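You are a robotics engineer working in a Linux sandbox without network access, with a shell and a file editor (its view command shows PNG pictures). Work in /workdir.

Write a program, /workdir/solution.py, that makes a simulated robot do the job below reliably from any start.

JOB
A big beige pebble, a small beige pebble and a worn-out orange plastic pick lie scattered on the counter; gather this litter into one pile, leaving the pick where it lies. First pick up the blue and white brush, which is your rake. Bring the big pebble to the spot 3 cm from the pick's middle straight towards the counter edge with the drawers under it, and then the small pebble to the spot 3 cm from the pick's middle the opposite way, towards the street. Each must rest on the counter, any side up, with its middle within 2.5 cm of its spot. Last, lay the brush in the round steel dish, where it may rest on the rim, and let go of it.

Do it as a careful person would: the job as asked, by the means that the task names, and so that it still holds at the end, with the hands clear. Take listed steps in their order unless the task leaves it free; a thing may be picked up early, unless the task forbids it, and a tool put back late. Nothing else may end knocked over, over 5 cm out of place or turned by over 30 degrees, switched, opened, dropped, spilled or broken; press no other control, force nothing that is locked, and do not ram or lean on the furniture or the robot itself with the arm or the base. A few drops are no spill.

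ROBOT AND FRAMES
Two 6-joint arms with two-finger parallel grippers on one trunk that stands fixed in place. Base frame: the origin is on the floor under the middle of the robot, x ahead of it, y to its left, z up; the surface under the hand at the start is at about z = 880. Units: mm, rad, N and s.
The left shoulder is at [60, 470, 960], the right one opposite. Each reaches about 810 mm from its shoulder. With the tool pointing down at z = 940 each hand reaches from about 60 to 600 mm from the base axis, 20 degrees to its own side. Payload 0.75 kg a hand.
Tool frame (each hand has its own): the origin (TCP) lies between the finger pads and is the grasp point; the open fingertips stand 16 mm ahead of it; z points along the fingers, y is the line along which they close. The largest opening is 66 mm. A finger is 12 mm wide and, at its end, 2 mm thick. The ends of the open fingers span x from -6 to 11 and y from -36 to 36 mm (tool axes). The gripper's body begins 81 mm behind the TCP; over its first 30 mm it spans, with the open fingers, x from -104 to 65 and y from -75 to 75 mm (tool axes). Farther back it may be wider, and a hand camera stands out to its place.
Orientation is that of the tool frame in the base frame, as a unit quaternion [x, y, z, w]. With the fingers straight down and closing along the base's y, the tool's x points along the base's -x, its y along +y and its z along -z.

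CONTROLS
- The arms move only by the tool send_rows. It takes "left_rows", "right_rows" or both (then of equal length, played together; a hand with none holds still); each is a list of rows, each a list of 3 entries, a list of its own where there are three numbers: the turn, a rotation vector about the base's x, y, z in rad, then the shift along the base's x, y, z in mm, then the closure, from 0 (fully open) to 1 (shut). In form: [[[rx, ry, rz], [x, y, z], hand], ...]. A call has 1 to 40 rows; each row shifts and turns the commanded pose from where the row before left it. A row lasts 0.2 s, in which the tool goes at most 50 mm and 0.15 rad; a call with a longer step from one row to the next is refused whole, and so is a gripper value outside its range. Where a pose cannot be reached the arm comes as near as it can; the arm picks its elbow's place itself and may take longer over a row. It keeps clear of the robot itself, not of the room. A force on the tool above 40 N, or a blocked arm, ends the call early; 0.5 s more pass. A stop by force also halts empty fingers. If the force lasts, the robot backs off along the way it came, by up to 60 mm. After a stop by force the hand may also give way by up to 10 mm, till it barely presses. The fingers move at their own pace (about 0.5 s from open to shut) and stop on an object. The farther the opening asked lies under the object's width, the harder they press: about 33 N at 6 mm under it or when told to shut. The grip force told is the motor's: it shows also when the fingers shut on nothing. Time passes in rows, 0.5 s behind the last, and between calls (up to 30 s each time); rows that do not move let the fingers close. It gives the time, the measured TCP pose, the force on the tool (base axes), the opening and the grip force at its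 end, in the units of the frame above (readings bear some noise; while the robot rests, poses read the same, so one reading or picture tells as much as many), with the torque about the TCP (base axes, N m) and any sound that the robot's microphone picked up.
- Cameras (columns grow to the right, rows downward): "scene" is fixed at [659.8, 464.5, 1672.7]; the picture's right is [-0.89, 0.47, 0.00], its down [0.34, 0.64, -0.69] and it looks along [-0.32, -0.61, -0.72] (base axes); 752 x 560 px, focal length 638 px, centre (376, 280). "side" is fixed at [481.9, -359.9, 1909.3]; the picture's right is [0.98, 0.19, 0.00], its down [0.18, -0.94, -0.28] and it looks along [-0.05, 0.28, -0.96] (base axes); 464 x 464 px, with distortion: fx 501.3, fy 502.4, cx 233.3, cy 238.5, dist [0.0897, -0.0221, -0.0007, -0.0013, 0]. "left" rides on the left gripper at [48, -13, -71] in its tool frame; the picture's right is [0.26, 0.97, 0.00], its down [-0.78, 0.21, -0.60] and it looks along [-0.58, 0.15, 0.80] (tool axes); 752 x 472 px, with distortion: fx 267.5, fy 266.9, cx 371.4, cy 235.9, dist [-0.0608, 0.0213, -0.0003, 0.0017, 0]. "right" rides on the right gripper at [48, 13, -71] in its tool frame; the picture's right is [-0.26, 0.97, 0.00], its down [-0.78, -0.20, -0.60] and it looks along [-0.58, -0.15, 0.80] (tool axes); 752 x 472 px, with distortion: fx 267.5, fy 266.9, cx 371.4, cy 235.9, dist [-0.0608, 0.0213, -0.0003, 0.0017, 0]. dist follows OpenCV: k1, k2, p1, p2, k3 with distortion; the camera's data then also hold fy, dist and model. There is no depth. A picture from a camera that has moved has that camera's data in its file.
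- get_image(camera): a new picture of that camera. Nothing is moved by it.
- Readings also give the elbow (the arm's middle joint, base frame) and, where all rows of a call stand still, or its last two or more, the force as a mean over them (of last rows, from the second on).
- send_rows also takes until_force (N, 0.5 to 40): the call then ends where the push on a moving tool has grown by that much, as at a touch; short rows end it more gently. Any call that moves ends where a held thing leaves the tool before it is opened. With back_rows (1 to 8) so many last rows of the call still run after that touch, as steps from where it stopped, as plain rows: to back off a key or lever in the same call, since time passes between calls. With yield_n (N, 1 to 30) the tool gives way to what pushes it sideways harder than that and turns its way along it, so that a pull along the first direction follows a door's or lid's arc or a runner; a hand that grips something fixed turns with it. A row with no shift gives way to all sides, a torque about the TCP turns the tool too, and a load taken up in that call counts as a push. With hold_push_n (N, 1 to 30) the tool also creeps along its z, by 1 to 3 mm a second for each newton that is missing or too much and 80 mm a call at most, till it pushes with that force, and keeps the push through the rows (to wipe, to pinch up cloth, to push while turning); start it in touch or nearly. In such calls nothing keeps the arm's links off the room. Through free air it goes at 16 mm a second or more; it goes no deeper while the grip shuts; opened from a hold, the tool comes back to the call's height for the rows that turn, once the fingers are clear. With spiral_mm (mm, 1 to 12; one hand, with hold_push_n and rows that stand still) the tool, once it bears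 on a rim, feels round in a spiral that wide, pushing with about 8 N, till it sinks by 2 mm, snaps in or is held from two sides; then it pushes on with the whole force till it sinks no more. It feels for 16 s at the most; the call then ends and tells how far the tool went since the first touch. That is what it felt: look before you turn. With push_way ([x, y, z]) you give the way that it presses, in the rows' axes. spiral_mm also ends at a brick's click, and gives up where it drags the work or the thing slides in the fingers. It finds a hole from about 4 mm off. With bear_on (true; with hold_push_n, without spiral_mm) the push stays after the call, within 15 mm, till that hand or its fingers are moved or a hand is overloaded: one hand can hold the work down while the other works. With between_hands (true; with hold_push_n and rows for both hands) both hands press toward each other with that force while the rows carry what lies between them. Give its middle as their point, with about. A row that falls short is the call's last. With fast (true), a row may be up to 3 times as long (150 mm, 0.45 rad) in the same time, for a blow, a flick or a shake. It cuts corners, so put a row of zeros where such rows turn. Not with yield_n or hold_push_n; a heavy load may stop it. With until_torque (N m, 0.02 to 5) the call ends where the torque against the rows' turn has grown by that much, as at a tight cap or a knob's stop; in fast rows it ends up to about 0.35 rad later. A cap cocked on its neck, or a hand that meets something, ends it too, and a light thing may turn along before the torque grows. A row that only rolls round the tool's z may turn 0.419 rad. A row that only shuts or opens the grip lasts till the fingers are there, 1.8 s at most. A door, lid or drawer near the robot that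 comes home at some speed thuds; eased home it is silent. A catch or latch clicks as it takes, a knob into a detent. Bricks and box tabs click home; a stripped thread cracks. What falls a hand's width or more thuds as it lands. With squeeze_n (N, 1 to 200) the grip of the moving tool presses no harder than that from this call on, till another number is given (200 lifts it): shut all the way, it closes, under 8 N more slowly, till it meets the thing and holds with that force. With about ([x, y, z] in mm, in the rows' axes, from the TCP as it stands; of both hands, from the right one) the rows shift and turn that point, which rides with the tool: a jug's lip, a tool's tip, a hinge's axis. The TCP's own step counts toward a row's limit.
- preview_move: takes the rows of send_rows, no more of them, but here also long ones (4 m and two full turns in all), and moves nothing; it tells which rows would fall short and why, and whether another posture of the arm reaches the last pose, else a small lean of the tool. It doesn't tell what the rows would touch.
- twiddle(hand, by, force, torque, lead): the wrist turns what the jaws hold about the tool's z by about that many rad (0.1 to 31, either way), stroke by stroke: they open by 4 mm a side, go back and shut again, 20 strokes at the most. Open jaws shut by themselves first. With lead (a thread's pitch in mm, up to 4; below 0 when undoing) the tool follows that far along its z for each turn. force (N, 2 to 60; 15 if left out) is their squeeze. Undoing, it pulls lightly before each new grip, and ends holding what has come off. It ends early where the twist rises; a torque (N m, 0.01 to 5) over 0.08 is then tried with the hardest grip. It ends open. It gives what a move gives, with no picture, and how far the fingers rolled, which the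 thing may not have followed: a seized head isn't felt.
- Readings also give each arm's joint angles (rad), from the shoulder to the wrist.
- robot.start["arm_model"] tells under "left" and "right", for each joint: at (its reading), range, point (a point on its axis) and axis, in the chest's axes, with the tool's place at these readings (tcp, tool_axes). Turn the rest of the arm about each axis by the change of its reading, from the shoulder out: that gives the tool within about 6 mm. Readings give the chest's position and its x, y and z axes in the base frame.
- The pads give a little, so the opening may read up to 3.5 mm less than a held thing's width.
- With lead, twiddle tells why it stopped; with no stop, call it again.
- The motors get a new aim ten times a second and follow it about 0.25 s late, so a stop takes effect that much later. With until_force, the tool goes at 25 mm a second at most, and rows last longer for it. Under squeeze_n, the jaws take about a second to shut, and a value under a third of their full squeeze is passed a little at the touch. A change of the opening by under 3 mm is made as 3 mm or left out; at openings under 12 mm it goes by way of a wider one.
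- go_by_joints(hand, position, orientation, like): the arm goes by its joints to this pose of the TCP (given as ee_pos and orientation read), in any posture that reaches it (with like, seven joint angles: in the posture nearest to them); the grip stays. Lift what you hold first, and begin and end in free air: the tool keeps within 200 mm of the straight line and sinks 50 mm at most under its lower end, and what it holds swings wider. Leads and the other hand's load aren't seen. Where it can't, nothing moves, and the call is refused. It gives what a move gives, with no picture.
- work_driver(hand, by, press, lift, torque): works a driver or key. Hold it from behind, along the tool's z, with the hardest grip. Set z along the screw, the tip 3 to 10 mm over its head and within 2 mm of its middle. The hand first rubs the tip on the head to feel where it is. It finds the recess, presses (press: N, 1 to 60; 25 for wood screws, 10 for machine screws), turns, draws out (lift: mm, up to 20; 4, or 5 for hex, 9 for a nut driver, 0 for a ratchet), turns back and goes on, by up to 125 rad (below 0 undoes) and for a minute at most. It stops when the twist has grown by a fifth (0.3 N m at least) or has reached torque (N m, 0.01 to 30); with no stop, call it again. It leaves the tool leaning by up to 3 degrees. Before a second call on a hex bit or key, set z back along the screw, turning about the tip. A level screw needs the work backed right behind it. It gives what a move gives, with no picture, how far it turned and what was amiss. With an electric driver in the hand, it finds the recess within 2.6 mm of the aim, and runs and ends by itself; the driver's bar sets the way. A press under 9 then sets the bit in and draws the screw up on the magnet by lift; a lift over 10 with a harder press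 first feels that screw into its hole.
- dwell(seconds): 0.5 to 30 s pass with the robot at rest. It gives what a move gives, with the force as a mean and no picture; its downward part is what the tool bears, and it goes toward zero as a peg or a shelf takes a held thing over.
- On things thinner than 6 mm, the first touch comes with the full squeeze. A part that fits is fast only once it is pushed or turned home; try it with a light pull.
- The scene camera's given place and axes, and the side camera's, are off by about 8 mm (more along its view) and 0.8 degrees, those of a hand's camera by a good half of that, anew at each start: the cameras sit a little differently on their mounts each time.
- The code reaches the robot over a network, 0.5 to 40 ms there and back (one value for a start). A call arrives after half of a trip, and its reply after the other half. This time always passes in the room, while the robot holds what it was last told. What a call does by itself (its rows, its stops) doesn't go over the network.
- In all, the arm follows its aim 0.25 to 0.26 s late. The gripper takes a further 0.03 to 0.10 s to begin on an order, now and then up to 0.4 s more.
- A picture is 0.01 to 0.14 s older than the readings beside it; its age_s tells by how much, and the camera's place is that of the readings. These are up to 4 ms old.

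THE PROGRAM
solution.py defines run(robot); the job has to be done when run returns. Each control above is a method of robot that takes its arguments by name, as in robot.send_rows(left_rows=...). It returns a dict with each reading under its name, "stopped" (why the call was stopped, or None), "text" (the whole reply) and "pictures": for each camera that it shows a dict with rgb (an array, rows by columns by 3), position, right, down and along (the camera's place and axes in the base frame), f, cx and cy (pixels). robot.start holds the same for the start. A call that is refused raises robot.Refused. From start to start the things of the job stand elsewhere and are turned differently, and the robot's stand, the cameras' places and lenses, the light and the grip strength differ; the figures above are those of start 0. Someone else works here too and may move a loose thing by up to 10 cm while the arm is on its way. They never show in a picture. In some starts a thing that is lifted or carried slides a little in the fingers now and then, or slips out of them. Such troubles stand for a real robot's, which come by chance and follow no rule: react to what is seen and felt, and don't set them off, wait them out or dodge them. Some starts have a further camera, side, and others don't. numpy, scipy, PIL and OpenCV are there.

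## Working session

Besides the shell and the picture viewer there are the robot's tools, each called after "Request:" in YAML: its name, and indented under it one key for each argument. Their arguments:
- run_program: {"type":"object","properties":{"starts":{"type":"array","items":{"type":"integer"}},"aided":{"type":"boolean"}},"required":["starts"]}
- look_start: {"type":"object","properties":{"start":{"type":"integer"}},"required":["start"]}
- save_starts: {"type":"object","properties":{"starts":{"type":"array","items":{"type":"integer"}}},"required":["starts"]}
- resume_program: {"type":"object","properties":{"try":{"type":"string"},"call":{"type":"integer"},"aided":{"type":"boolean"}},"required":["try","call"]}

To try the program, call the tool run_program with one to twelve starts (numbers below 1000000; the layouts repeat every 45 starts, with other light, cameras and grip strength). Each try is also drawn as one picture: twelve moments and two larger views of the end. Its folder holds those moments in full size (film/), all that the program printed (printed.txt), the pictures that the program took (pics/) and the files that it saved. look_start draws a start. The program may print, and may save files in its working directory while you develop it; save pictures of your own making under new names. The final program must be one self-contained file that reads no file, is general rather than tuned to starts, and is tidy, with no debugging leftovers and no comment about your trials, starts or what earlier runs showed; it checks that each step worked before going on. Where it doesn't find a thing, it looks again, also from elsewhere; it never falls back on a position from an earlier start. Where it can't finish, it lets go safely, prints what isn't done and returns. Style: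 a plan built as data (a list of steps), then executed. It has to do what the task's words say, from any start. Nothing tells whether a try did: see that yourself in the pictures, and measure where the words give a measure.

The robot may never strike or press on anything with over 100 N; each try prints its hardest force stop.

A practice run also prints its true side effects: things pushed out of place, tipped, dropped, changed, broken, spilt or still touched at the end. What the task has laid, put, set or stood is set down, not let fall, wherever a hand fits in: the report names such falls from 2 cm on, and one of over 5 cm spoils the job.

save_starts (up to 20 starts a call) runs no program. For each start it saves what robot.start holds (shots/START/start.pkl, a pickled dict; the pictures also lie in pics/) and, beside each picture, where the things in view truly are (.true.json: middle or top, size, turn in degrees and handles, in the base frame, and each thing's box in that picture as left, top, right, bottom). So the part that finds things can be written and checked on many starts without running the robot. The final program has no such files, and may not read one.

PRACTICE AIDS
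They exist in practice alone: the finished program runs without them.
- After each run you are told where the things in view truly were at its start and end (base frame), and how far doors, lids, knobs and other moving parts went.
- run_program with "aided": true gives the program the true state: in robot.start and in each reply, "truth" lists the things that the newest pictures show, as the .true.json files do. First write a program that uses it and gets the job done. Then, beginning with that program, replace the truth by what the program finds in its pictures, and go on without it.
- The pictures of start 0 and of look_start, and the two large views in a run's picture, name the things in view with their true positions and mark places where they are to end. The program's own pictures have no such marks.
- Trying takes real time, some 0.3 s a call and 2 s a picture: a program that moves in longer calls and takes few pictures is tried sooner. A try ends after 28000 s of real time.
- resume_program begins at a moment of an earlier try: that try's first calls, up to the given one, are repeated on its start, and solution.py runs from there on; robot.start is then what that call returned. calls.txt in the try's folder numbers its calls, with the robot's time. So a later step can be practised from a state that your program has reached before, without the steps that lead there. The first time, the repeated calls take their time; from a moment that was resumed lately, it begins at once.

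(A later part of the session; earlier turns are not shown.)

```bash
cd /workdir && ls -la . src dev runs && cat src/a_base.py
```

```text
.:
total 44
drwxr-xr-x  9 agent agent 4096 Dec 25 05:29 .
drwxr-xr-x 22 root  root  4096 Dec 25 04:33 ..
drwxr-xr-x  2 agent agent 4096 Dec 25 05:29 dev
drwxr-xr-x  2 agent agent 4096 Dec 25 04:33 pics
drwxr-xr-x 12 agent agent 4096 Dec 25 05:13 runs
drwxr-xr-x 62 agent agent 4096 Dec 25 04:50 shots
-rw-r--r--  1 agent agent 4172 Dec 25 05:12 solution.py
drwxr-xr-x  2 agent agent 4096 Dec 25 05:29 src
drwxr-xr-x  3 agent agent 4096 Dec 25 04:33 start0
drwxr-xr-x  2 agent agent 4096 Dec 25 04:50 view

dev:
total 908
drwxr-xr-x 2 agent agent   4096 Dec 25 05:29 .
drwxr-xr-x 9 agent agent   4096 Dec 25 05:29 ..
-rw-r--r-- 1 agent agent    855 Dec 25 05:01 an1.py
-rw-r--r-- 1 agent agent    952 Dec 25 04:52 cam.py
-rw-r--r-- 1 agent agent   1623 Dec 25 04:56 exp2.py
-rw-r--r-- 1 agent agent   1912 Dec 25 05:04 exp3.py
-rw-r--r-- 1 agent agent   1013 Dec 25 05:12 exp4.py
-rw-r--r-- 1 agent agent   3159 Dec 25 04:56 exp_head.py
-rw-r--r-- 1 agent agent  44973 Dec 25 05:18 feat_007_start17.pkl
-rw-r--r-- 1 agent agent  50939 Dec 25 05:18 feat_007_start2.pkl
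-rw-r--r-- 1 agent agent  55062 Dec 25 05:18 feat_007_start20.pkl
-rw-r--r-- 1 agent agent  53538 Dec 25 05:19 feat_007_start26.pkl
-rw-r--r-- 1 agent agent   1297 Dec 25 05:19 kin.py
-rw-r--r-- 1 agent agent    817 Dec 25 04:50 mont.py
-rw-r--r-- 1 agent agent 634161 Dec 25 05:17 rows.pkl
-rw-r--r-- 1 agent agent   5809 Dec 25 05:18 see.py
-rw-r--r-- 1 agent agent   1396 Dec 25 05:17 t1.py
-rw-r--r-- 1 agent agent   1808 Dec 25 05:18 t2.py
-rw-r--r-- 1 agent agent   4083 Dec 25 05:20 t3.py
-rw-r--r-- 1 agent agent   1722 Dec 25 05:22 t4.py
-rw-r--r-- 1 agent agent    988 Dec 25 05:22 t5.py
-rw-r--r-- 1 agent agent   1586 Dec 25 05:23 t6.py
-rw-r--r-- 1 agent agent   1897 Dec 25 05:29 t7.py
-rw-r--r-- 1 agent agent    852 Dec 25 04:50 tab.py

runs:
total 48
drwxr-xr-x 12 agent agent 4096 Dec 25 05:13 .
drwxr-xr-x  9 agent agent 4096 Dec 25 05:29 ..
drwxr-xr-x  4 agent agent 4096 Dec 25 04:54 004_start5
drwxr-xr-x  4 agent agent 4096 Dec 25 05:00 005_start1
drwxr-xr-x  4 agent agent 4096 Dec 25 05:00 005_start5
drwxr-xr-x  4 agent agent 4096 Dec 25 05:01 005_start9
drwxr-xr-x  4 agent agent 4096 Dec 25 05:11 006_start1
drwxr-xr-x  4 agent agent 4096 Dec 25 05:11 006_start5
drwxr-xr-x  4 agent agent 4096 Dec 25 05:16 007_start17
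drwxr-xr-x  4 agent agent 4096 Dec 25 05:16 007_start2
drwxr-xr-x  4 agent agent 4096 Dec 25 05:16 007_start20
drwxr-xr-x  4 agent agent 4096 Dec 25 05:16 007_start26

src:
total 28
drwxr-xr-x 2 agent agent  4096 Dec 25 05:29 .
drwxr-xr-x 9 agent agent  4096 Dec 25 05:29 ..
-rw-r--r-- 1 agent agent  7389 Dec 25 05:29 a_base.py
-rw-r--r-- 1 agent agent 11962 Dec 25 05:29 b_see.py
"""Rake two pebbles to either side of a pick with a brush, then lay the brush in a dish.

The right hand does the work and its camera does the looking. A few first pictures
calibrate the arm against the counter; from then on every stroke is planned from a new
picture. Lengths are in mm and angles in rad, in the calibrated base frame. A tool pose
is a pair (place, axes), and most functions also take stacks of poses.
"""
import cv2
import numpy as np
from scipy import ndimage
from scipy.optimize import least_squares
from scipy.sparse.csgraph import dijkstra
from scipy.spatial.transform import Rotation

TOP = 880.0                  # height of the counter
UP = np.array([0.0, 0.0, 1.0])
FINGERS_DOWN = np.diag([-1.0, 1.0, -1.0])


class Trouble(Exception):
    """A step cannot be done."""


class BrushLost(Trouble):
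    """The brush is no longer in the fingers."""


# ------------------------------------------------------------------------------ geometry

def turn(axis, angle):
    """Rotation matrices about the x, y or z axis (0, 1 or 2)."""
    angle = np.asarray(angle, float)
    i, j = (axis + 1) % 3, (axis + 2) % 3
    m = np.zeros(angle.shape + (3, 3))
    m[..., axis, axis] = 1
    m[..., i, i] = m[..., j, j] = np.cos(angle)
    m[..., j, i], m[..., i, j] = np.sin(angle), -np.sin(angle)
    return m


def spin(vector):
    return Rotation.from_rotvec(vector).as_matrix()


def apply(matrix, vector):
    return (matrix @ np.asarray(vector, float)[..., None])[..., 0]


def carried(pose, points):
    """Where points that ride with a pose are; the points make the last axis but one."""
    return pose[0][..., None, :] + points @ pose[1].mT


def norm(v):
    return np.linalg.norm(v, axis=-1)


def unit(v):
    return v / np.maximum(norm(v), 1e-9)[..., None]


def way(angle):
    return np.stack([np.cos(angle), np.sin(angle)], -1)


def bearing(v):
    return np.arctan2(v[..., 1], v[..., 0])


def wrap(angle):
    return (angle + np.pi) % (2 * np.pi) - np.pi


def at_height(xy, z):
    xy = np.asarray(xy, float)
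    return np.concatenate([xy, np.broadcast_to(z, xy.shape[:-1])[..., None]], -1)


def aimed(heading, roll, lean):
    """Tool axes: fingers down and leaning towards the heading, where the camera looks."""
    return turn(2, heading) @ turn(0, roll) @ turn(1, -np.asarray(lean)) @ FINGERS_DOWN


def grid(*ranges):
    return [a.ravel() for a in np.meshgrid(*ranges, indexing="ij")]


# ---------------------------------------------------------------------------- kinematics

class Arm:
    """The right arm's geometry, with the errors that calibration finds in it."""

    JOINTS = [0, 1, 3, 4, 5, 6]
    LINK_TO_TOOL = np.array([[0.0, 0, 1], [0, 1, 0], [-1, 0, 0]])
    # Likely size of each error: five joint zeros, the stand's tilt and height, and the
    # turn and shift of the camera on its mount.
    ERROR_SIZE = np.array([0.015, 0.015, 0.06, 0.05, 0.03, 0.005, 0.005, 4.0,
                           0.005, 0.005, 0.005, 5.0, 5.0, 5.0])

    def __init__(self, start):
        model, chest = start["arm_model"]["right"], np.array(start["chest position"])
        self.shoulder, elbow, wrist = np.array(model["point"])[[1, 3, 5]] + chest
        tcp, axes = model["tcp"] + chest, np.array(model["tool_axes"]).T
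        upper = elbow - self.shoulder
        self.lengths = norm(upper), norm(wrist - elbow), norm(tcp - wrist)
        self.crook = np.arctan2(upper[:2] @ way(model["at"][0]), upper[2]) - model["at"][1]
        self.limits = np.array(model["range"])[self.JOINTS]
        camera = start["pictures"]["right"]
        self.stated_mount = axes.T @ (camera["position"] - tcp), axes.T @ camera_axes(camera)
        self.set_errors(np.zeros(len(self.ERROR_SIZE)))

    def set_errors(self, errors):
        self.errors = errors
        self.zeros = np.r_[0.0, errors[:5]]
        self.tilt, self.rise = spin(np.r_[errors[5:7], 0.0]), errors[7] * UP
        self.mount = self.stated_mount[0] + errors[11:], spin(errors[8:11]) @ self.stated_mount[1]

    def stated_pose(self, q):
        """The tool pose that the robot reports at these joint angles."""
        upper, fore, hand = self.lengths
        waist = turn(2, q[..., 0])
        forearm = waist @ turn(1, q[..., 1] + q[..., 2] - np.pi / 2)
        link = forearm @ turn(0, q[..., 3]) @ turn(1, q[..., 4]) @ turn(0, q[..., 5])
        place = (self.shoulder + upper * (waist @ turn(1, q[..., 1] + self.crook))[..., 2]
                 + fore * forearm[..., 0] + hand * link[..., 0])
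        return place, link @ self.LINK_TO_TOOL

    def stated_joints(self, pose):
        """The inverse of stated_pose, with the elbow up and the wrist bent down."""
        upper, fore, hand = self.lengths
        wrist = pose[0] - hand * pose[1][..., 2] - self.shoulder
        span = np.clip(norm(wrist), 20, upper + fore - 0.01)
        inner = np.arccos((upper ** 2 + span ** 2 - fore ** 2) / (2 * upper * span))
        bend = np.pi - np.arccos((upper ** 2 + fore ** 2 - span ** 2) / (2 * upper * fore))
        waist = bearing(wrist)
        shoulder = np.arctan2(norm(wrist[..., :2]), wrist[..., 2]) - inner - self.crook
        elbow = bend + self.crook
        forearm = turn(2, waist) @ turn(1, shoulder + elbow - np.pi / 2)
        m = forearm.mT @ pose[1] @ self.LINK_TO_TOOL.T
        return np.stack([waist, shoulder, elbow, np.arctan2(m[..., 1, 0], -m[..., 2, 0]),
                         np.arccos(np.clip(m[..., 0, 0], -1, 1)),
                         np.arctan2(m[..., 0, 1], m[..., 0, 2])], -1)

    def pose(self, q):
        """The tool's true pose at these joint readings."""
        place, axes = self.stated_pose(q + self.zeros)
        return apply(self.tilt, place - self.shoulder) + self.shoulder + self.rise, self.tilt @ axes

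    def joints(self, pose):
        place = apply(self.tilt.T, pose[0] - self.shoulder - self.rise) + self.shoulder
        return self.stated_joints((place, self.tilt.T @ pose[1])) - self.zeros

    def camera(self, pose):
        return pose[0] + apply(pose[1], self.mount[0]), pose[1] @ self.mount[1]

    def joints_of_picture(self, picture):
        axes = camera_axes(picture) @ self.stated_mount[1].T
        return self.stated_joints((picture["position"] - axes @ self.stated_mount[0], axes))

    def slack(self, pose):
        """How far (rad) a pose is from a joint limit, a stretched arm or a straight wrist."""
        q = self.joints(pose)
        low = np.maximum(self.limits[:, 0] + 0.04, [-1.2, -1.2, 0.5, -1.7, 0.25, -9])
        high = np.minimum(self.limits[:, 1] - 0.04, [1.9, 9, 2.75, 1.7, 9, 9])
        return np.minimum(q - low, high - q).min(-1)

    def lead(self, q, going):
        """How far the joints' commands must lie from q to hold it against weight and friction."""
        elbow = self.lengths[0] * np.sin(q[..., 1] + self.crook)
        fore = self.lengths[1] * np.sin(q[..., 1] + q[..., 2])
        hand = 100 * np.cos(q[..., 1] + q[..., 2] - np.pi / 2 + q[..., 4])
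        loads = (19 * elbow + 12 * fore + 7 * hand) / 1000, (12 * fore + 7 * hand) / 1000
        lead = going * np.array([0.003, 0.004, 0.008, 0.003, 0.004, 0.004])
        lead[..., 1] += 0.0019 * going[..., 1] * np.abs(loads[0]) - 0.0032 * loads[0]
        lead[..., 2] -= 0.002 * loads[1]
        return lead


def camera_axes(picture):
    return np.array([picture["right"], picture["down"], picture["along"]], float).T
```

```bash
cd /workdir && cat src/b_see.py && cat dev/t7.py && cat dev/tab.py && cat dev/mont.py
```

```text
# -------------------------------------------------------------------------------- seeing

class Shot:
    """A picture with the pose (place, axes) of the camera that took it."""

    def __init__(self, picture, pose=None):
        self.rgb = picture.get("rgb")
        self.pose = pose or (np.array(picture["position"], float), camera_axes(picture))
        self.focal = np.array([picture["f"], picture.get("fy", picture["f"])])
        self.centre = np.array([picture["cx"], picture["cy"]])
        self.lens = picture.get("dist", np.zeros(5))

    def local(self, points):
        return (points - self.pose[0]) @ self.pose[1]

    def pixels(self, local):
        """The pixels of points given in the camera's axes; far outside if behind it."""
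        x, y = np.moveaxis(np.clip(local[..., :2] / np.maximum(local[..., 2:], 1e-3), -3, 3), -1, 0)
        k1, k2, p1, p2, k3 = self.lens
        r2 = x * x + y * y
        gain = 1 + r2 * (k1 + r2 * (k2 + r2 * k3))
        uv = np.stack([x * gain + 2 * p1 * x * y + p2 * (r2 + 2 * x * x),
                       y * gain + p1 * (r2 + 2 * y * y) + 2 * p2 * x * y], -1)
        return np.where(((local[..., 2] > 5) & (r2 < 3.6))[..., None], uv * self.focal + self.centre, -1e4)


def tints(rgb):
    """Brightness, yellowness and redness."""
    r, g, b = np.moveaxis(rgb.astype(np.float32), -1, 0)
    light = (r + g + b) / 3
    return light, ((r + g) / 2 - b) / (light + 15), (r - g) / (light + 15)


def blur(image, sigma):
    return cv2.GaussianBlur(image, (0, 0), sigma)


class Overhead:
    """A shot redrawn as seen from above on a level plane, 1 mm to the cell, x down the rows."""

    CORNER, SIZE = np.array([140.0, -680.0]), (720, 1060)

    def __init__(self, shot, height):
        self.shot, self.height = shot, height
        local = shot.local(self.points(np.moveaxis(np.indices(self.SIZE), 0, -1))).astype(np.float32)
        u, v = np.moveaxis(shot.pixels(local).astype(np.float32), -1, 0)
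        rows, columns = shot.rgb.shape[:2]
        self.steep = (shot.pose[0][2] - height) / norm(local)
        self.seen = (u > 1) & (u < columns - 2) & (v > 1) & (v < rows - 2) & (self.steep > 0.25)
        self.light, self.yellow, self.red = tints(cv2.remap(shot.rgb, u, v, cv2.INTER_LINEAR))
        self.white = np.percentile(self.light[self.seen], 75) if self.seen.any() else 255.0
        self.lit = self.seen & (self.light > 0.45 * self.white)

    def points(self, cells):
        return at_height(self.CORNER + cells, self.height)

    def against_counter(self, tint):
        """A tint less that of the bare counter nearby."""
        if not self.lit.any():
            return np.zeros_like(tint)
        bare = self.lit & (self.yellow < np.percentile(self.yellow[self.lit], 70) + 0.1)
        small = cv2.resize(tint, None, fx=0.25, fy=0.25, interpolation=cv2.INTER_AREA)
        known = cv2.resize(bare.astype(np.float32), small.shape[::-1], interpolation=cv2.INTER_AREA) > 0.99
        nearest = ndimage.distance_transform_edt(~known, return_distances=False, return_indices=True)
        levels = np.clip(small[tuple(nearest)] * 250 + 100, 0, 255).round().astype(np.uint8)
        counter = (cv2.medianBlur(levels, 17).astype(np.float32) - 100) / 250
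        return blur(np.where(self.light > 0.14 * self.white, tint - cv2.resize(counter, tint.shape[::-1]), 0), 0.8)

    def patches(self, strength, least, areas):
        """Patches that stand out, cut at half their strength: (window, mask, its cells)."""
        labels = ndimage.label((strength > least) & self.seen)[0]
        for label, box in enumerate(ndimage.find_objects(labels), 1):
            window = tuple(slice(max(0, s.start - 10), s.stop + 10) for s in box)
            core = labels[window] == label
            if not areas[0] / 2 < core.sum() < areas[1] * 2:
                continue
            parts = ndimage.label((strength[window] > np.percentile(strength[window][core], 70) / 2)
                                  & self.seen[window])[0]
            mask = ndimage.binary_fill_holes(parts == np.bincount(parts[core & (parts > 0)]).argmax())
            if areas[0] < mask.sum() < areas[1]:
                yield window, mask, np.argwhere(mask) + [window[0].start, window[1].start]

    def is_whole(self, window, mask):
        """Whether no finger, edge or picture border cuts into a patch."""
        away = ndimage.distance_transform_edt(~mask)
        hidden = ndimage.binary_opening(~self.lit[window] & (away > 1), np.ones((5, 5)))
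        return (hidden & (away < 4)).sum() < 8 and self.seen[window][away < 3].all()


class Sighting:
    """A thing or a stretch of line in a shot, kept as rays so that it can be placed anew."""

    def __init__(self, kind, shot, points, size=0.0, whole=True):
        self.kind, self.shot, self.size, self.whole = kind, shot, size, whole
        self.rays, self.height = unit(shot.local(points)), points[..., 2].mean()

    @property
    def xy(self):
        place, axes = self.shot.pose
        rays = self.rays @ axes.T
        return place[:2] + rays[..., :2] * (self.height - place[2]) / rays[..., 2:]


def see_things(shot):
    """The pick (orange), pebbles (beige) and the brush's grip (blue) on the bare counter."""
    view = Overhead(shot, TOP + 4.5)
    yellow, red = view.against_counter(view.yellow), view.against_counter(view.red)
    found = []
    for window, mask, cells in view.patches(yellow, 0.09, (110, 1100)):
        away = ndimage.distance_transform_edt(~mask)
        ring = (away > 2.5) & (away < 7) & view.lit[window]
        across, along = np.sqrt(np.linalg.eigvalsh(np.cov(cells.T)))
        if ring.sum() < 100 or along > 2.7 * across:
            continue
        beige, orange = np.median(yellow[window][mask]), np.median(red[window][mask])
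        stain = np.percentile(np.abs(yellow[window][ring]), 80)
        steep, middle = view.steep[tuple(cells[len(cells) // 2])], view.points(cells.mean(0))
        size = len(cells) / (1 + 0.75 * np.sqrt(1 - steep ** 2) / steep)
        whole = view.is_whole(window, mask) and steep > 0.42
        if orange > 0.28 and beige > 0.3 and stain < 0.14 and 200 < len(cells) < 520:
            found.append(Sighting("pick", shot, middle, whole=whole))
            found[-1].height = TOP + 1
        elif 0.12 < beige < 0.33 and 0.02 < orange < 0.2 and stain < 0.075 and 110 < size < 400:
            found.append(Sighting("pebble", shot, middle, size, whole))
    for window, mask, cells in view.patches(-yellow, 0.3, (450, 2200)):
        spread, axes = np.linalg.eigh(np.cov(cells.T))
        along = (cells - cells.mean(0)) @ axes[:, 1]
        if 50 < np.ptp(along) < 110 and spread[0] < 40 and np.median(red[window][mask]) > -0.5:
            found.append(Sighting("brush", shot, view.points(cells.mean(0)), np.ptp(along),
                                  view.is_whole(window, mask)))
            found[-1].heading = bearing(axes[:, 1] * np.sign((along ** 3).mean()))
    return found


def see_lines(shot):
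    """The counter's front edge (dark to light) and the seam behind it (a thin dark line)."""
    view = Overhead(shot, TOP)
    light = cv2.GaussianBlur(view.light, (0, 0), sigmaX=2, sigmaY=0.8) + 1
    before, behind = np.roll(light, 6, 0), np.roll(light, -6, 0)
    usable = (cv2.erode(view.seen.astype(np.uint8), np.ones((15, 7))) > 0) & (view.steep > 0.35)
    usable &= np.roll(view.lit, -6, 0)
    step = (np.roll(light, -1, 0) - np.roll(light, 1, 0)) / behind * (before < 0.6 * behind)
    groove = (np.minimum(before, behind) - light) / np.maximum(before, behind) * np.roll(view.lit, 6, 0)
    found = []
    for kind, strength in (("edge", step), ("seam", groove)):
        peaks = (strength > 0.09) & (strength == ndimage.maximum_filter1d(strength, 9, 0)) & usable
        ends = straight_run(np.argwhere(peaks[:, ::3]) * [1.0, 3.0])
        if ends is not None:
            found.append(Sighting(kind, shot, view.points(ends)))
    return found


def straight_run(cells):
    """The ends of the longest straight run of cells that goes roughly along y, or None."""
    if len(cells) < 40:
        return None
    x, y = cells.T
    slopes = np.arange(-0.2, 0.2, 0.004)
    votes = [np.convolve(np.bincount((x - s * y + 300).astype(int), minlength=1400), np.ones(3), "same")
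             for s in slopes]
    best, offset = np.unravel_index(np.argmax(votes), np.shape(votes))
    line = slopes[best], offset - 299.5
    for tolerance in (3.0, 1.5):
        on = np.abs(np.polyval(line, y) - x) < tolerance
        if on.sum() < 40:
            return None
        line = np.polyfit(y[on], x[on], 1)
    ends = np.percentile(y[on], [8, 92])
    return np.c_[np.polyval(line, ends), ends]


def gather(sightings, radius):
    """Sightings grouped by place, the largest group first."""
    groups, left = [], list(sightings)
    while left:
        places = np.array([s.xy for s in left])
        near = norm(places[:, None] - places) < radius
        near = near[near.sum(1).argmax()]
        groups.append([s for s, n in zip(left, near) if n])
        left = [s for s, n in zip(left, near) if not n]
    return groups


def middle_of(group):
    return np.median([s.xy for s in group], axis=0)


def calibrate(arm, shots, sightings):
    """Fit the arm's errors so that all shots agree on the things and lines on the counter.

    Returns the edge as (its x at y = 0, its slope) and the median misfit in pixels.
    """
    q = np.array([shot.joints for shot in shots])
    count = len(arm.ERROR_SIZE)
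    lines = [s for s in sightings if s.kind in ("edge", "seam")]
    if not any(s.kind == "edge" for s in lines):
        raise Trouble("the counter's edge is not to be seen")
    line_shot = np.array([shots.index(s.shot) for s in lines])
    line_kind = np.array([s.kind == "seam" for s in lines], int)
    line_rays = np.array([s.rays for s in lines])
    offsets = [np.median([s.xy[:, 0].mean() for s in lines if s.kind == kind] or [0.0])
               for kind in ("edge", "seam")]
    edge = np.r_[offsets, 0.0]

    def misfits(x):
        arm.set_errors(x[:count] * arm.ERROR_SIZE)
        place, axes = arm.camera(arm.pose(q))
        marks = at_height(x[count + 3:].reshape(-1, 2)[mark], heights)
        things = (unit(apply(axes[mark_shot].mT, marks - place[mark_shot])) - mark_rays)[:, :2]
        on_line = at_height(np.c_[x[count + line_kind], 0 * line_kind], TOP)
        normal = unit(np.cross([x[count + 2] / 1000, 1, 0], on_line - place[line_shot]))
        along = apply(line_rays, apply(axes[line_shot].mT, normal))
        return 300 * np.r_[things * weights[:, None], along]

    def softened(x):
        off = misfits(x)
        return np.r_[off * np.sqrt(np.log1p(spread := (norm(off)[:, None] / scale) ** 2 + 1e-9) / spread), 0.4 * x[:count, None] * [1, 0]].ravel()

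    for radius, scale, kinds in ((90, 10.0, ("pick", "brush")), (20, 2.0, ("pick", "brush", "pebble")),
                                 (8, 1.0, ("pick", "brush", "pebble"))):
        groups = [g for kind in kinds
                  for g in gather([s for s in sightings if s.kind == kind and s.whole], radius) if len(g) > 1]
        if not groups:
            raise Trouble("nothing on the counter was seen twice")
        members = [s for g in groups for s in g]
        mark = np.repeat(np.arange(len(groups)), [len(g) for g in groups])
        mark_shot = np.array([shots.index(s.shot) for s in members])
        mark_rays, heights = np.array([s.rays for s in members]), np.array([s.height for s in members])
        weights = np.array([{"pick": 1.0, "pebble": 0.8, "brush": 0.3}[s.kind] for s in members])
        x = np.r_[arm.errors / arm.ERROR_SIZE, edge, np.ravel([middle_of(g) for g in groups])]
        x = least_squares(softened, x, x_scale="jac", max_nfev=40).x
        misfit, edge = np.median(norm(misfits(x))), x[count:count + 3]
        for shot in shots:
            shot.pose = arm.camera(arm.pose(shot.joints))
    return (edge[0], edge[2] / 1000), misfit
import sys,pickle,time; sys.path.insert(0,'dev')
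exec(open('src/a_base.py').read()+open('src/b_see.py').read())
np.set_printoptions(suppress=True,precision=2,linewidth=200)
for run in ['007_start2','007_start17','007_start20','007_start26']:
    L=pickle.load(open(f'runs/{run}/log.pkl','rb')); arm=Arm(L[0][1])
    e=[]
    for tag,r in L:
        if tag=='pose':
            pose=np.array(r['right_ee_pos']),Rotation.from_quat(r['right_orientation']).as_matrix()
            e.append(arm.stated_joints(pose)-np.array(r['right_joint angles'])[arm.JOINTS])
    print('ik',np.degrees(np.abs(e).max(0)),arm.lengths,arm.crook,arm.stated_mount[0])
    shots=[];S=[];t=time.time()
    for tag,r in L:
        if tag=='pic' and 'right' in r['pictures']:
            p=r['pictures']['right']; s=Shot(p); s.joints=arm.joints_of_picture(p); shots.append(s); S+=see_things(s)+see_lines(s)
    print('t/pic',(time.time()-t)/len(shots),{k:sum(s.kind==k and s.whole for s in S) for k in('pick','pebble','brush','edge','seam')})
    def cal(sub):
        arm.set_errors(arm.errors*0)
        for s in shots: s.pose=arm.camera(arm.pose(s.joints))
        t=time.time(); o=calibrate(arm,sub,[s for s in S if s.shot in sub]); 
        return o,time.time()-t
    print(cal(shots),np.degrees(arm.errors[:7]),arm.errors[7],np.degrees(arm.errors[8:11]),arm.errors[11:])
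    for k in('pebble','pick','brush'):
        for g in gather([s for s in S if s.kind==k and s.whole],8): print('   ',k,len(g),middle_of(g),np.std([s.xy for s in g],0),np.percentile([s.size for s in g],[0,50,100]), np.degrees([s.heading for s in g]).round() if k=='brush' else '')
    Q=np.array([s.joints for s in shots]); head=np.array([[-120,0,85.]]); ref=carried(arm.pose(Q),head)[:,0]; 
    for i in range(0,40,8):
        o=cal(shots[i:i+8]); d=carried(arm.pose(Q),head)[:,0]-ref; print('  sub %.2f %.1fs'%(o[0][1],o[1]),d.mean(0),d.std(0))
import json,pickle,glob,os
import numpy as np
def truth(s):
    T={}
    for f in glob.glob(f'shots/{s}/pics/*.true.json'):
        for t in json.load(open(f))['things']:
            n=t['name']
            if n=='pebble': n='big' if max(t['size'][:2])>19 else 'small'
            T[n]=t
    return T
if __name__=='__main__':
  for s in range(60):
    T=truth(s); d=pickle.load(open(f'shots/{s}/start.pkl','rb'))
    def g(n):
        t=T.get(n)
        if not t: return '---'
        return '%4d %4d y%4d'%(t['centre'][0],t['centre'][1],t.get('yaw',0))
    print('%2d'%s,'br',g('board brush'),'| big',g('big'),'| sm',g('small'),'| pk',g('orange opening pick'),'| dish',g('steel parts dish'),'| ctr',g('repair counter'),T['repair counter']['foot_top_z'][1],'| bot',g('cleaning alcohol bottle')[:9],'| heat',g('screen heater'), 'side' in d['pictures'])
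import sys,cv2,numpy as np
def mont(files,out,cols=3,scale=0.66,labels=None):
    ims=[]
    for i,f in enumerate(files):
        im=cv2.imread(f) if isinstance(f,str) else f
        im=cv2.resize(im,None,fx=scale,fy=scale,interpolation=cv2.INTER_AREA if scale<1 else cv2.INTER_CUBIC)
        lab=labels[i] if labels else (f[-30:] if isinstance(f,str) else str(i))
        cv2.putText(im,str(lab),(3,14),0,0.45,(0,255,255),1)
        ims.append(im)
    h=max(i.shape[0] for i in ims); w=max(i.shape[1] for i in ims)
    rows=(len(ims)+cols-1)//cols
    M=np.zeros((rows*h,cols*w,3),np.uint8)
    for k,im in enumerate(ims):
        r,c=divmod(k,cols); M[r*h:r*h+im.shape[0],c*w:c*w+im.shape[1]]=im
    cv2.imwrite(out,M)
if __name__=='__main__':
    mont(sys.argv[4:],sys.argv[1],int(sys.argv[2]),float(sys.argv[3]))
```

```bash
cd /workdir && python3 dev/tab.py | head -45; cat solution.py; nproc; free -g
```

```text
 0 br  512 -318 y-107 | big  321   92 y -28 | sm  554    8 y-164 | pk  411 -139 y -90 | dish  701 -174 y 170 | ctr  686  226 y -90 882.0 | bot  655  -28 | heat  675 -385 y -90 True
 1 br  383 -311 y -62 | big  263  137 y -48 | sm  419   61 y-178 | pk  314  -63 y -90 | dish  576 -262 y  98 | ctr  636  126 y -90 882.0 | bot  605 -128 | heat  625 -485 y -90 True
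 2 br  331 -377 y -20 | big  288   26 y-143 | sm  362   94 y -98 | pk  366  -40 y -90 | dish  645 -222 y 104 | ctr  636  176 y -90 882.0 | bot  605  -78 | heat --- True
 3 br  361 -410 y 135 | big  305  -74 y 132 | sm  385  104 y -13 | pk  452  -79 y -90 | dish  724 -204 y  90 | ctr  686  176 y -90 882.0 | bot  655  -78 | heat --- True
 4 br  299 -268 y-131 | big  425  137 y -11 | sm  377  124 y 100 | pk  422 -154 y -90 | dish  664 -200 y  91 | ctr  636  176 y -90 882.0 | bot  605  -78 | heat --- True
 5 br  340 -230 y   5 | big  417    0 y  80 | sm  354   83 y-100 | pk  363 -125 y -90 | dish  668 -264 y -79 | ctr  636  126 y -90 882.0 | bot  605 -128 | heat  625 -485 y -90 True
 6 br  298 -289 y  84 | big  302  240 y  69 | sm  430    2 y -94 | pk  401 -152 y -90 | dish  581 -162 y-103 | ctr  636  226 y -90 882.0 | bot  605  -28 | heat  625 -385 y -90 True
 7 br  439 -350 y 180 | big  393  145 y-149 | sm  496  133 y   2 | pk  394 -281 y -90 | dish  654 -262 y-173 | ctr  686  126 y -90 882.0 | bot  655 -128 | heat  675 -485 y -90 True
 8 br  303 -155 y  77 | big  381   33 y-119 | sm  318  -18 y-105 | pk  489  -30 y -90 | dish  588 -226 y -80 | ctr  636  176 y -90 882.0 | bot  605  -78 | heat  625 -435 y -90 True
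 9 br  390 -217 y 109 | big  388  151 y -21 | sm  485  -39 y -94 | pk  419   46 y -90 | dish  647 -207 y  91 | ctr  636  176 y -90 882.0 | bot  605  -78 | heat --- True
10 br  401 -372 y -61 | big  243  -18 y -33 | sm  362  -40 y -89 | pk  321 -215 y -90 | dish  567 -212 y -81 | ctr  636  176 y -90 882.0 | bot --- | heat  625 -435 y -90 True
11 br  265 -349 y-115 | big  356  154 y 159 | sm  471   90 y  -3 | pk  391  -21 y -90 | dish  640 -214 y  93 | ctr  636  176 y -90 882.0 | bot  605  -78 | heat --- True
12 br  370 -132 y-151 | big  258   39 y -45 | sm  452  166 y 175 | pk  419   19 y -90 | dish  579 -189 y -89 | ctr  636  226 y -90 882.0 | bot  605  -28 | heat --- True
13 br  384 -231 y -44 | big  340    8 y 179 | sm  354   58 y 174 | pk  537 -102 y -90 | dish  640 -245 y -90 | ctr  686  126 y -90 882.0 | bot  655 -128 | heat  675 -485 y -90 True
14 br  337 -334 y  27 | big  327   24 y  69 | sm  324  153 y -15 | pk  463   -6 y -90 | dish  523 -154 y-178 | ctr  636  226 y -90 882.0 | bot  605  -28 | heat  625 -385 y -90 True
15 br  310 -161 y  86 | big  458   17 y 155 | sm  372  100 y -96 | pk  378  -95 y -90 | dish  640 -145 y -90 | ctr  686  226 y -90 882.0 | bot  655  -28 | heat  675 -385 y -90 True
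16 br  332 -265 y-116 | big  401   91 y -48 | sm  491  102 y -10 | pk  448  -70 y -90 | dish  688 -173 y-176 | ctr  686  226 y -90 882.0 | bot  655  -28 | heat  675 -385 y -90 True
17 br  433 -168 y 103 | big  374  106 y  89 | sm  474   39 y  93 | pk  391  -17 y -90 | dish  566 -239 y   1 | ctr  636  176 y -90 882.0 | bot  605  -78 | heat --- True
18 br  287 -453 y 140 | big  368  110 y-130 | sm  280   46 y -79 | pk  402  -67 y -90 | dish  648 -265 y -95 | ctr  636  126 y -90 882.0 | bot  605 -128 | heat  625 -485 y -90 True
19 br  317 -284 y -78 | big  282   29 y 114 | sm  511   13 y -94 | pk  328  -42 y -90 | dish  661 -169 y-180 | ctr  636  226 y -90 882.0 | bot  605  -28 | heat  625 -385 y -90 True
20 br  359 -191 y-160 | big  347  -85 y 120 | sm  387  -62 y  14 | pk  281  -85 y -90 | dish  583 -228 y -11 | ctr  636  176 y -90 882.0 | bot  605  -78 | heat --- True
21 br  362 -310 y-151 | big  308   91 y-139 | sm  495  -31 y -12 | pk  324 -131 y -90 | dish  648 -277 y  96 | ctr  636  126 y -90 882.0 | bot  605 -128 | heat --- True
22 br  303 -296 y-146 | big  281  102 y-140 | sm  430  103 y  82 | pk  354  -87 y -90 | dish  632 -254 y  89 | ctr  636  126 y -90 882.0 | bot  605 -128 | heat  625 -485 y -90 True
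23 br  322 -310 y-148 | big  445   18 y  33 | sm  531   43 y -84 | pk  458 -184 y -90 | dish  626 -216 y-176 | ctr  636  176 y -90 882.0 | bot  605  -78 | heat  625 -435 y -90 True
24 br  409 -283 y-126 | big  327  -37 y-131 | sm  437   69 y  90 | pk  361 -143 y -90 | dish  616 -188 y  91 | ctr  636  226 y -90 882.0 | bot  605  -28 | heat  625 -385 y -90 True
25 br  358 -265 y 175 | big  412  176 y 111 | sm  355  124 y -94 | pk  421    1 y -90 | dish  602 -165 y-172 | ctr  636  226 y -90 882.0 | bot  605  -28 | heat  625 -385 y -90 True
26 br  353 -184 y -71 | big  356  150 y -19 | sm  338  -24 y-104 | pk  404 -119 y -90 | dish  574 -217 y -90 | ctr  636  176 y -90 882.0 | bot  605  -78 | heat --- True
27 br  406 -385 y  52 | big  318  -19 y  22 | sm  449   35 y   7 | pk  483 -179 y -90 | dish  666 -210 y -96 | ctr  686  176 y -90 882.0 | bot  655  -78 | heat  675 -435 y -90 True
28 br  365 -190 y  56 | big  431   84 y -47 | sm  391  156 y 173 | pk  390   17 y -90 | dish  590 -145 y -90 | ctr  636  226 y -90 882.0 | bot  605  -28 | heat  625 -385 y -90 True
29 br  448 -231 y 108 | big  413   -1 y-155 | sm  437   80 y   0 | pk  526  -47 y -90 | dish  608 -273 y 176 | ctr  686  126 y -90 882.0 | bot  655 -128 | heat  675 -485 y -90 True
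30 br  297 -389 y-154 | big  260  116 y  70 | sm  466   17 y-171 | pk  424  -94 y -90 | dish  667 -214 y-170 | ctr  636  176 y -90 882.0 | bot  605  -78 | heat  625 -435 y -90 True
31 br  426 -454 y  47 | big  414   39 y -26 | sm  347  -15 y  -8 | pk  451  -86 y -90 | dish  597 -271 y  23 | ctr  636  126 y -90 882.0 | bot  605 -128 | heat --- True
32 br  451 -412 y -92 | big  318   65 y 165 | sm  451  -31 y 172 | pk  356 -135 y -90 | dish  701 -270 y  13 | ctr  686  126 y -90 882.0 | bot  655 -128 | heat  675 -485 y -90 True
33 br  440 -248 y-106 | big  421   64 y -58 | sm  328   80 y 103 | pk  504   14 y -90 | dish  721 -219 y 161 | ctr  686  176 y -90 882.0 | bot  655  -78 | heat --- True
34 br  337 -256 y -55 | big  345  198 y  41 | sm  529   -9 y  -8 | pk  378   31 y -90 | dish  661 -153 y 178 | ctr  686  226 y -90 882.0 | bot  655  -28 | heat --- True
35 br  421 -393 y 154 | big  390 -124 y -95 | sm  415  126 y -77 | pk  353 -270 y -90 | dish  605 -256 y -97 | ctr  636  126 y -90 882.0 | bot  605 -128 | heat  625 -485 y -90 True
36 br  335 -159 y -77 | big  403  114 y-139 | sm  334   76 y -15 | pk  429  -83 y -90 | dish  595 -209 y 173 | ctr  636  176 y -90 882.0 | bot  605  -78 | heat  625 -435 y -90 True
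37 br  463 -263 y  94 | big  414  176 y 144 | sm  463  175 y 175 | pk  436   -2 y -90 | dish  607 -226 y-177 | ctr  686  176 y -90 882.0 | bot  655  -78 | heat  675 -435 y -90 True
38 br  373 -283 y -93 | big  280   79 y  14 | sm  458  -44 y-165 | pk  299  -68 y -90 | dish  609 -272 y -10 | ctr  636  126 y -90 882.0 | bot  605 -128 | heat  625 -485 y -90 True
39 br  452 -369 y  52 | big  416   95 y -27 | sm  487   -6 y   6 | pk  398 -164 y -90 | dish  679 -176 y-165 | ctr  686  226 y -90 882.0 | bot  655  -28 | heat --- True
40 br  427 -253 y -64 | big  346   43 y -28 | sm  290   89 y 176 | pk  429  -32 y -90 | dish  578 -227 y -78 | ctr  636  176 y -90 882.0 | bot  605  -78 | heat  625 -435 y -90 True
41 br  453 -207 y -38 | big  317   73 y   0 | sm  447    7 y   0 | pk  332 -118 y -90 | dish  630 -279 y -84 | ctr  636  126 y -90 882.0 | bot  605 -128 | heat  625 -485 y -90 True
42 br  377 -400 y-177 | big  278  112 y-135 | sm  338   89 y  11 | pk  428 -223 y -90 | dish  581 -266 y-164 | ctr  636  126 y -90 882.0 | bot  605 -128 | heat --- True
43 br  349 -392 y -55 | big  294  104 y-120 | sm  416   76 y 103 | pk  289  -10 y -90 | dish  633 -213 y  11 | ctr  636  176 y -90 882.0 | bot  605  -78 | heat  625 -435 y -90 True
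44 br  407 -369 y 165 | big  320   90 y 170 | sm  350  -75 y   7 | pk  465 -229 y -90 | dish  612 -266 y -99 | ctr  636  126 y -90 882.0 | bot --- | heat --- True
import numpy as np, pickle, time
from scipy.spatial.transform import Rotation as Rot
def rodr(a,t):
    x,y,z=a; K=np.array([[0,-z,y],[z,0,-x],[-y,x,0]]); return np.eye(3)+np.sin(t)*K+(1-np.cos(t))*K@K
IDX=[0,1,3,4,5,6]
class Arm:
    def __init__(s,start,h):
        m=start['arm_model'][h]
        s.at=np.array(m['at'])[IDX]; s.lim=np.array(m['range'])[IDX]
        c=np.array(start['chest position'])
        s.pt=np.array(m['point'])[IDX]+c; a=np.array(m['axis'])[IDX]; s.ax=a/np.linalg.norm(a,axis=1)[:,None]
        s.p0=np.array(m['tcp'])+c; s.R0=Rot.from_matrix(np.array(m['tool_axes']).T).as_matrix()
    def fk(s,q,full=False):
        R=np.eye(3); t=np.zeros(3); P=[];A=[]
        for i in range(6):
            P.append(R@s.pt[i]+t); A.append(R@s.ax[i])
            Q=rodr(s.ax[i],q[i]-s.at[i]); t=t+R@(s.pt[i]-Q@s.pt[i]); R=R@Q
        if full: return R@s.p0+t,R@s.R0,np.array(P),np.array(A)
        return R@s.p0+t,R@s.R0
    def ik(s,p,R,q):
        q=q.copy()
        for it in range(60):
            x,X,P,A=s.fk(q,True)
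            e=np.r_[(p-x)/200,Rot.from_matrix(R@X.T).as_rotvec()]
            if np.linalg.norm(e)<1e-4: return q
            J=np.r_[np.cross(A,x-P).T/200,A.T]
            d=np.linalg.solve(J.T@J+1e-4*np.eye(6),J.T@e); q+=d*min(1,0.4/np.abs(d).max())
        return None
D=Rot.from_quat([0,1,0,0])
def ori(yaw,lean=0,roll=0): return Rot.from_euler('z',yaw)*Rot.from_euler('x',roll)*Rot.from_euler('y',-lean)*D
class X:
    def __init__(s,robot):
        np.set_printoptions(suppress=True,precision=1,linewidth=200)
        s.robot=robot; s.r=robot.start; s.LOG=[('start',robot.start)]
        s.cmd={h:list(s.pose(h)) for h in('left','right')}; s.g={'left':0,'right':0}
        s.arm={h:Arm(robot.start,h) for h in s.cmd}
    def pose(s,h): return np.array(s.r[h+'_ee_pos']),Rot.from_quat(s.r[h+'_orientation'])
    def q(s,h): return np.array(s.r[h+'_joint angles'])[IDX]
    def truth(s,n): return [t for t in s.r['truth'] if t['name']==n]
    def path(s,h,p,R):
        p0,R0=s.cmd[h]; q=s.q(h); A=s.arm[h]; dr=(R*R0.inv()).as_rotvec()
        for t in np.linspace(0,1,12)[1:]:
            q=A.ik(p0+(p-p0)*t,(Rot.from_rotvec(dr*t)*R0).as_matrix(),q)
            if q is None or (q<A.lim[:,0]+0.08).any() or (q>A.lim[:,1]-0.08).any() or q[4]<0.3 or q[2]<0.5: return None
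        return q
    def go(s,h,p,R,tag='',g=None,step=30,rest=1,**k):
        if g is not None: s.g[h]=g
        g=s.g[h]
        p0,R0=s.cmd[h]; dp=np.array(p)-p0; dr=(R*R0.inv()).as_rotvec()
        n=int(max(1,np.ceil(np.linalg.norm(dp)/step),np.ceil(np.linalg.norm(dr)/0.12)))
        rows=[[list(dr/n),list(dp/n),g]]*n+[[[0,0,0],[0,0,0],g]]*rest
        r=s.robot.send_rows(**{h+'_rows':rows},**k); s.r=r; s.cmd[h]=[np.array(p,float),R]
        r['cmd']=(h,np.array(p,float),R.as_quat()); s.LOG.append((tag,r))
        q,Q=s.pose(h)
        print(tag,q,'err',q-p,np.degrees((Q*R.inv()).as_rotvec()),'F',r[h+'_wrist_force'],'w',r[h+'_width'],r['stopped'],r['clock'])
        return r
    def pic(s,c,tag='pic'):
        r=s.robot.get_image(camera=c); s.LOG.append((tag,r)); return r
    def save(s): pickle.dump(s.LOG,open('log.pkl','wb'))
def run(robot):
    import io,contextlib
    x=X(robot); H='right'
    with contextlib.redirect_stdout(io.StringIO()):
      x.go('left',[150,380,1100],D,'left away'); x.pic('scene')
      pts=[np.array(t['centre']) for t in x.r['truth'] if t['name'] in('pebble','orange opening pick','board brush')]
      edge=x.truth('repair counter')[0]['centre'][0]-405
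      rng=np.random.default_rng(2); n=0
      for it in range(20000):
        tgt=pts[rng.integers(len(pts))]*0.6+pts[rng.integers(len(pts))]*0.4
        R=ori(rng.uniform(-np.pi,np.pi),rng.uniform(-0.15,0.45),rng.uniform(-0.3,0.3))
        d=rng.uniform(130,330); look=R.apply([-np.sin(a:=rng.uniform(0.2,0.5)),0,np.cos(a)])
        p=tgt-look*d-R.apply([48,13,-71])
        if p[2]<935 or not 150<p[0]<edge+200 or (R*x.cmd[H][1].inv()).magnitude()>1.3 or np.linalg.norm(p-x.cmd[H][0])>300: continue
        q=x.path(H,p,R)
        if q is None or q[2]<0.6: continue
        x.go(H,p,R,'pose'); x.pic(H)
        n+=1
        if n>=40: break
    x.save()
2
               total        used        free      shared  buff/cache   available
Mem:               3           0           3           0           0           3
Swap:              0           0           0Exception ignored on flushing sys.stdout:
BrokenPipeError: [Errno 32] Broken pipe
```

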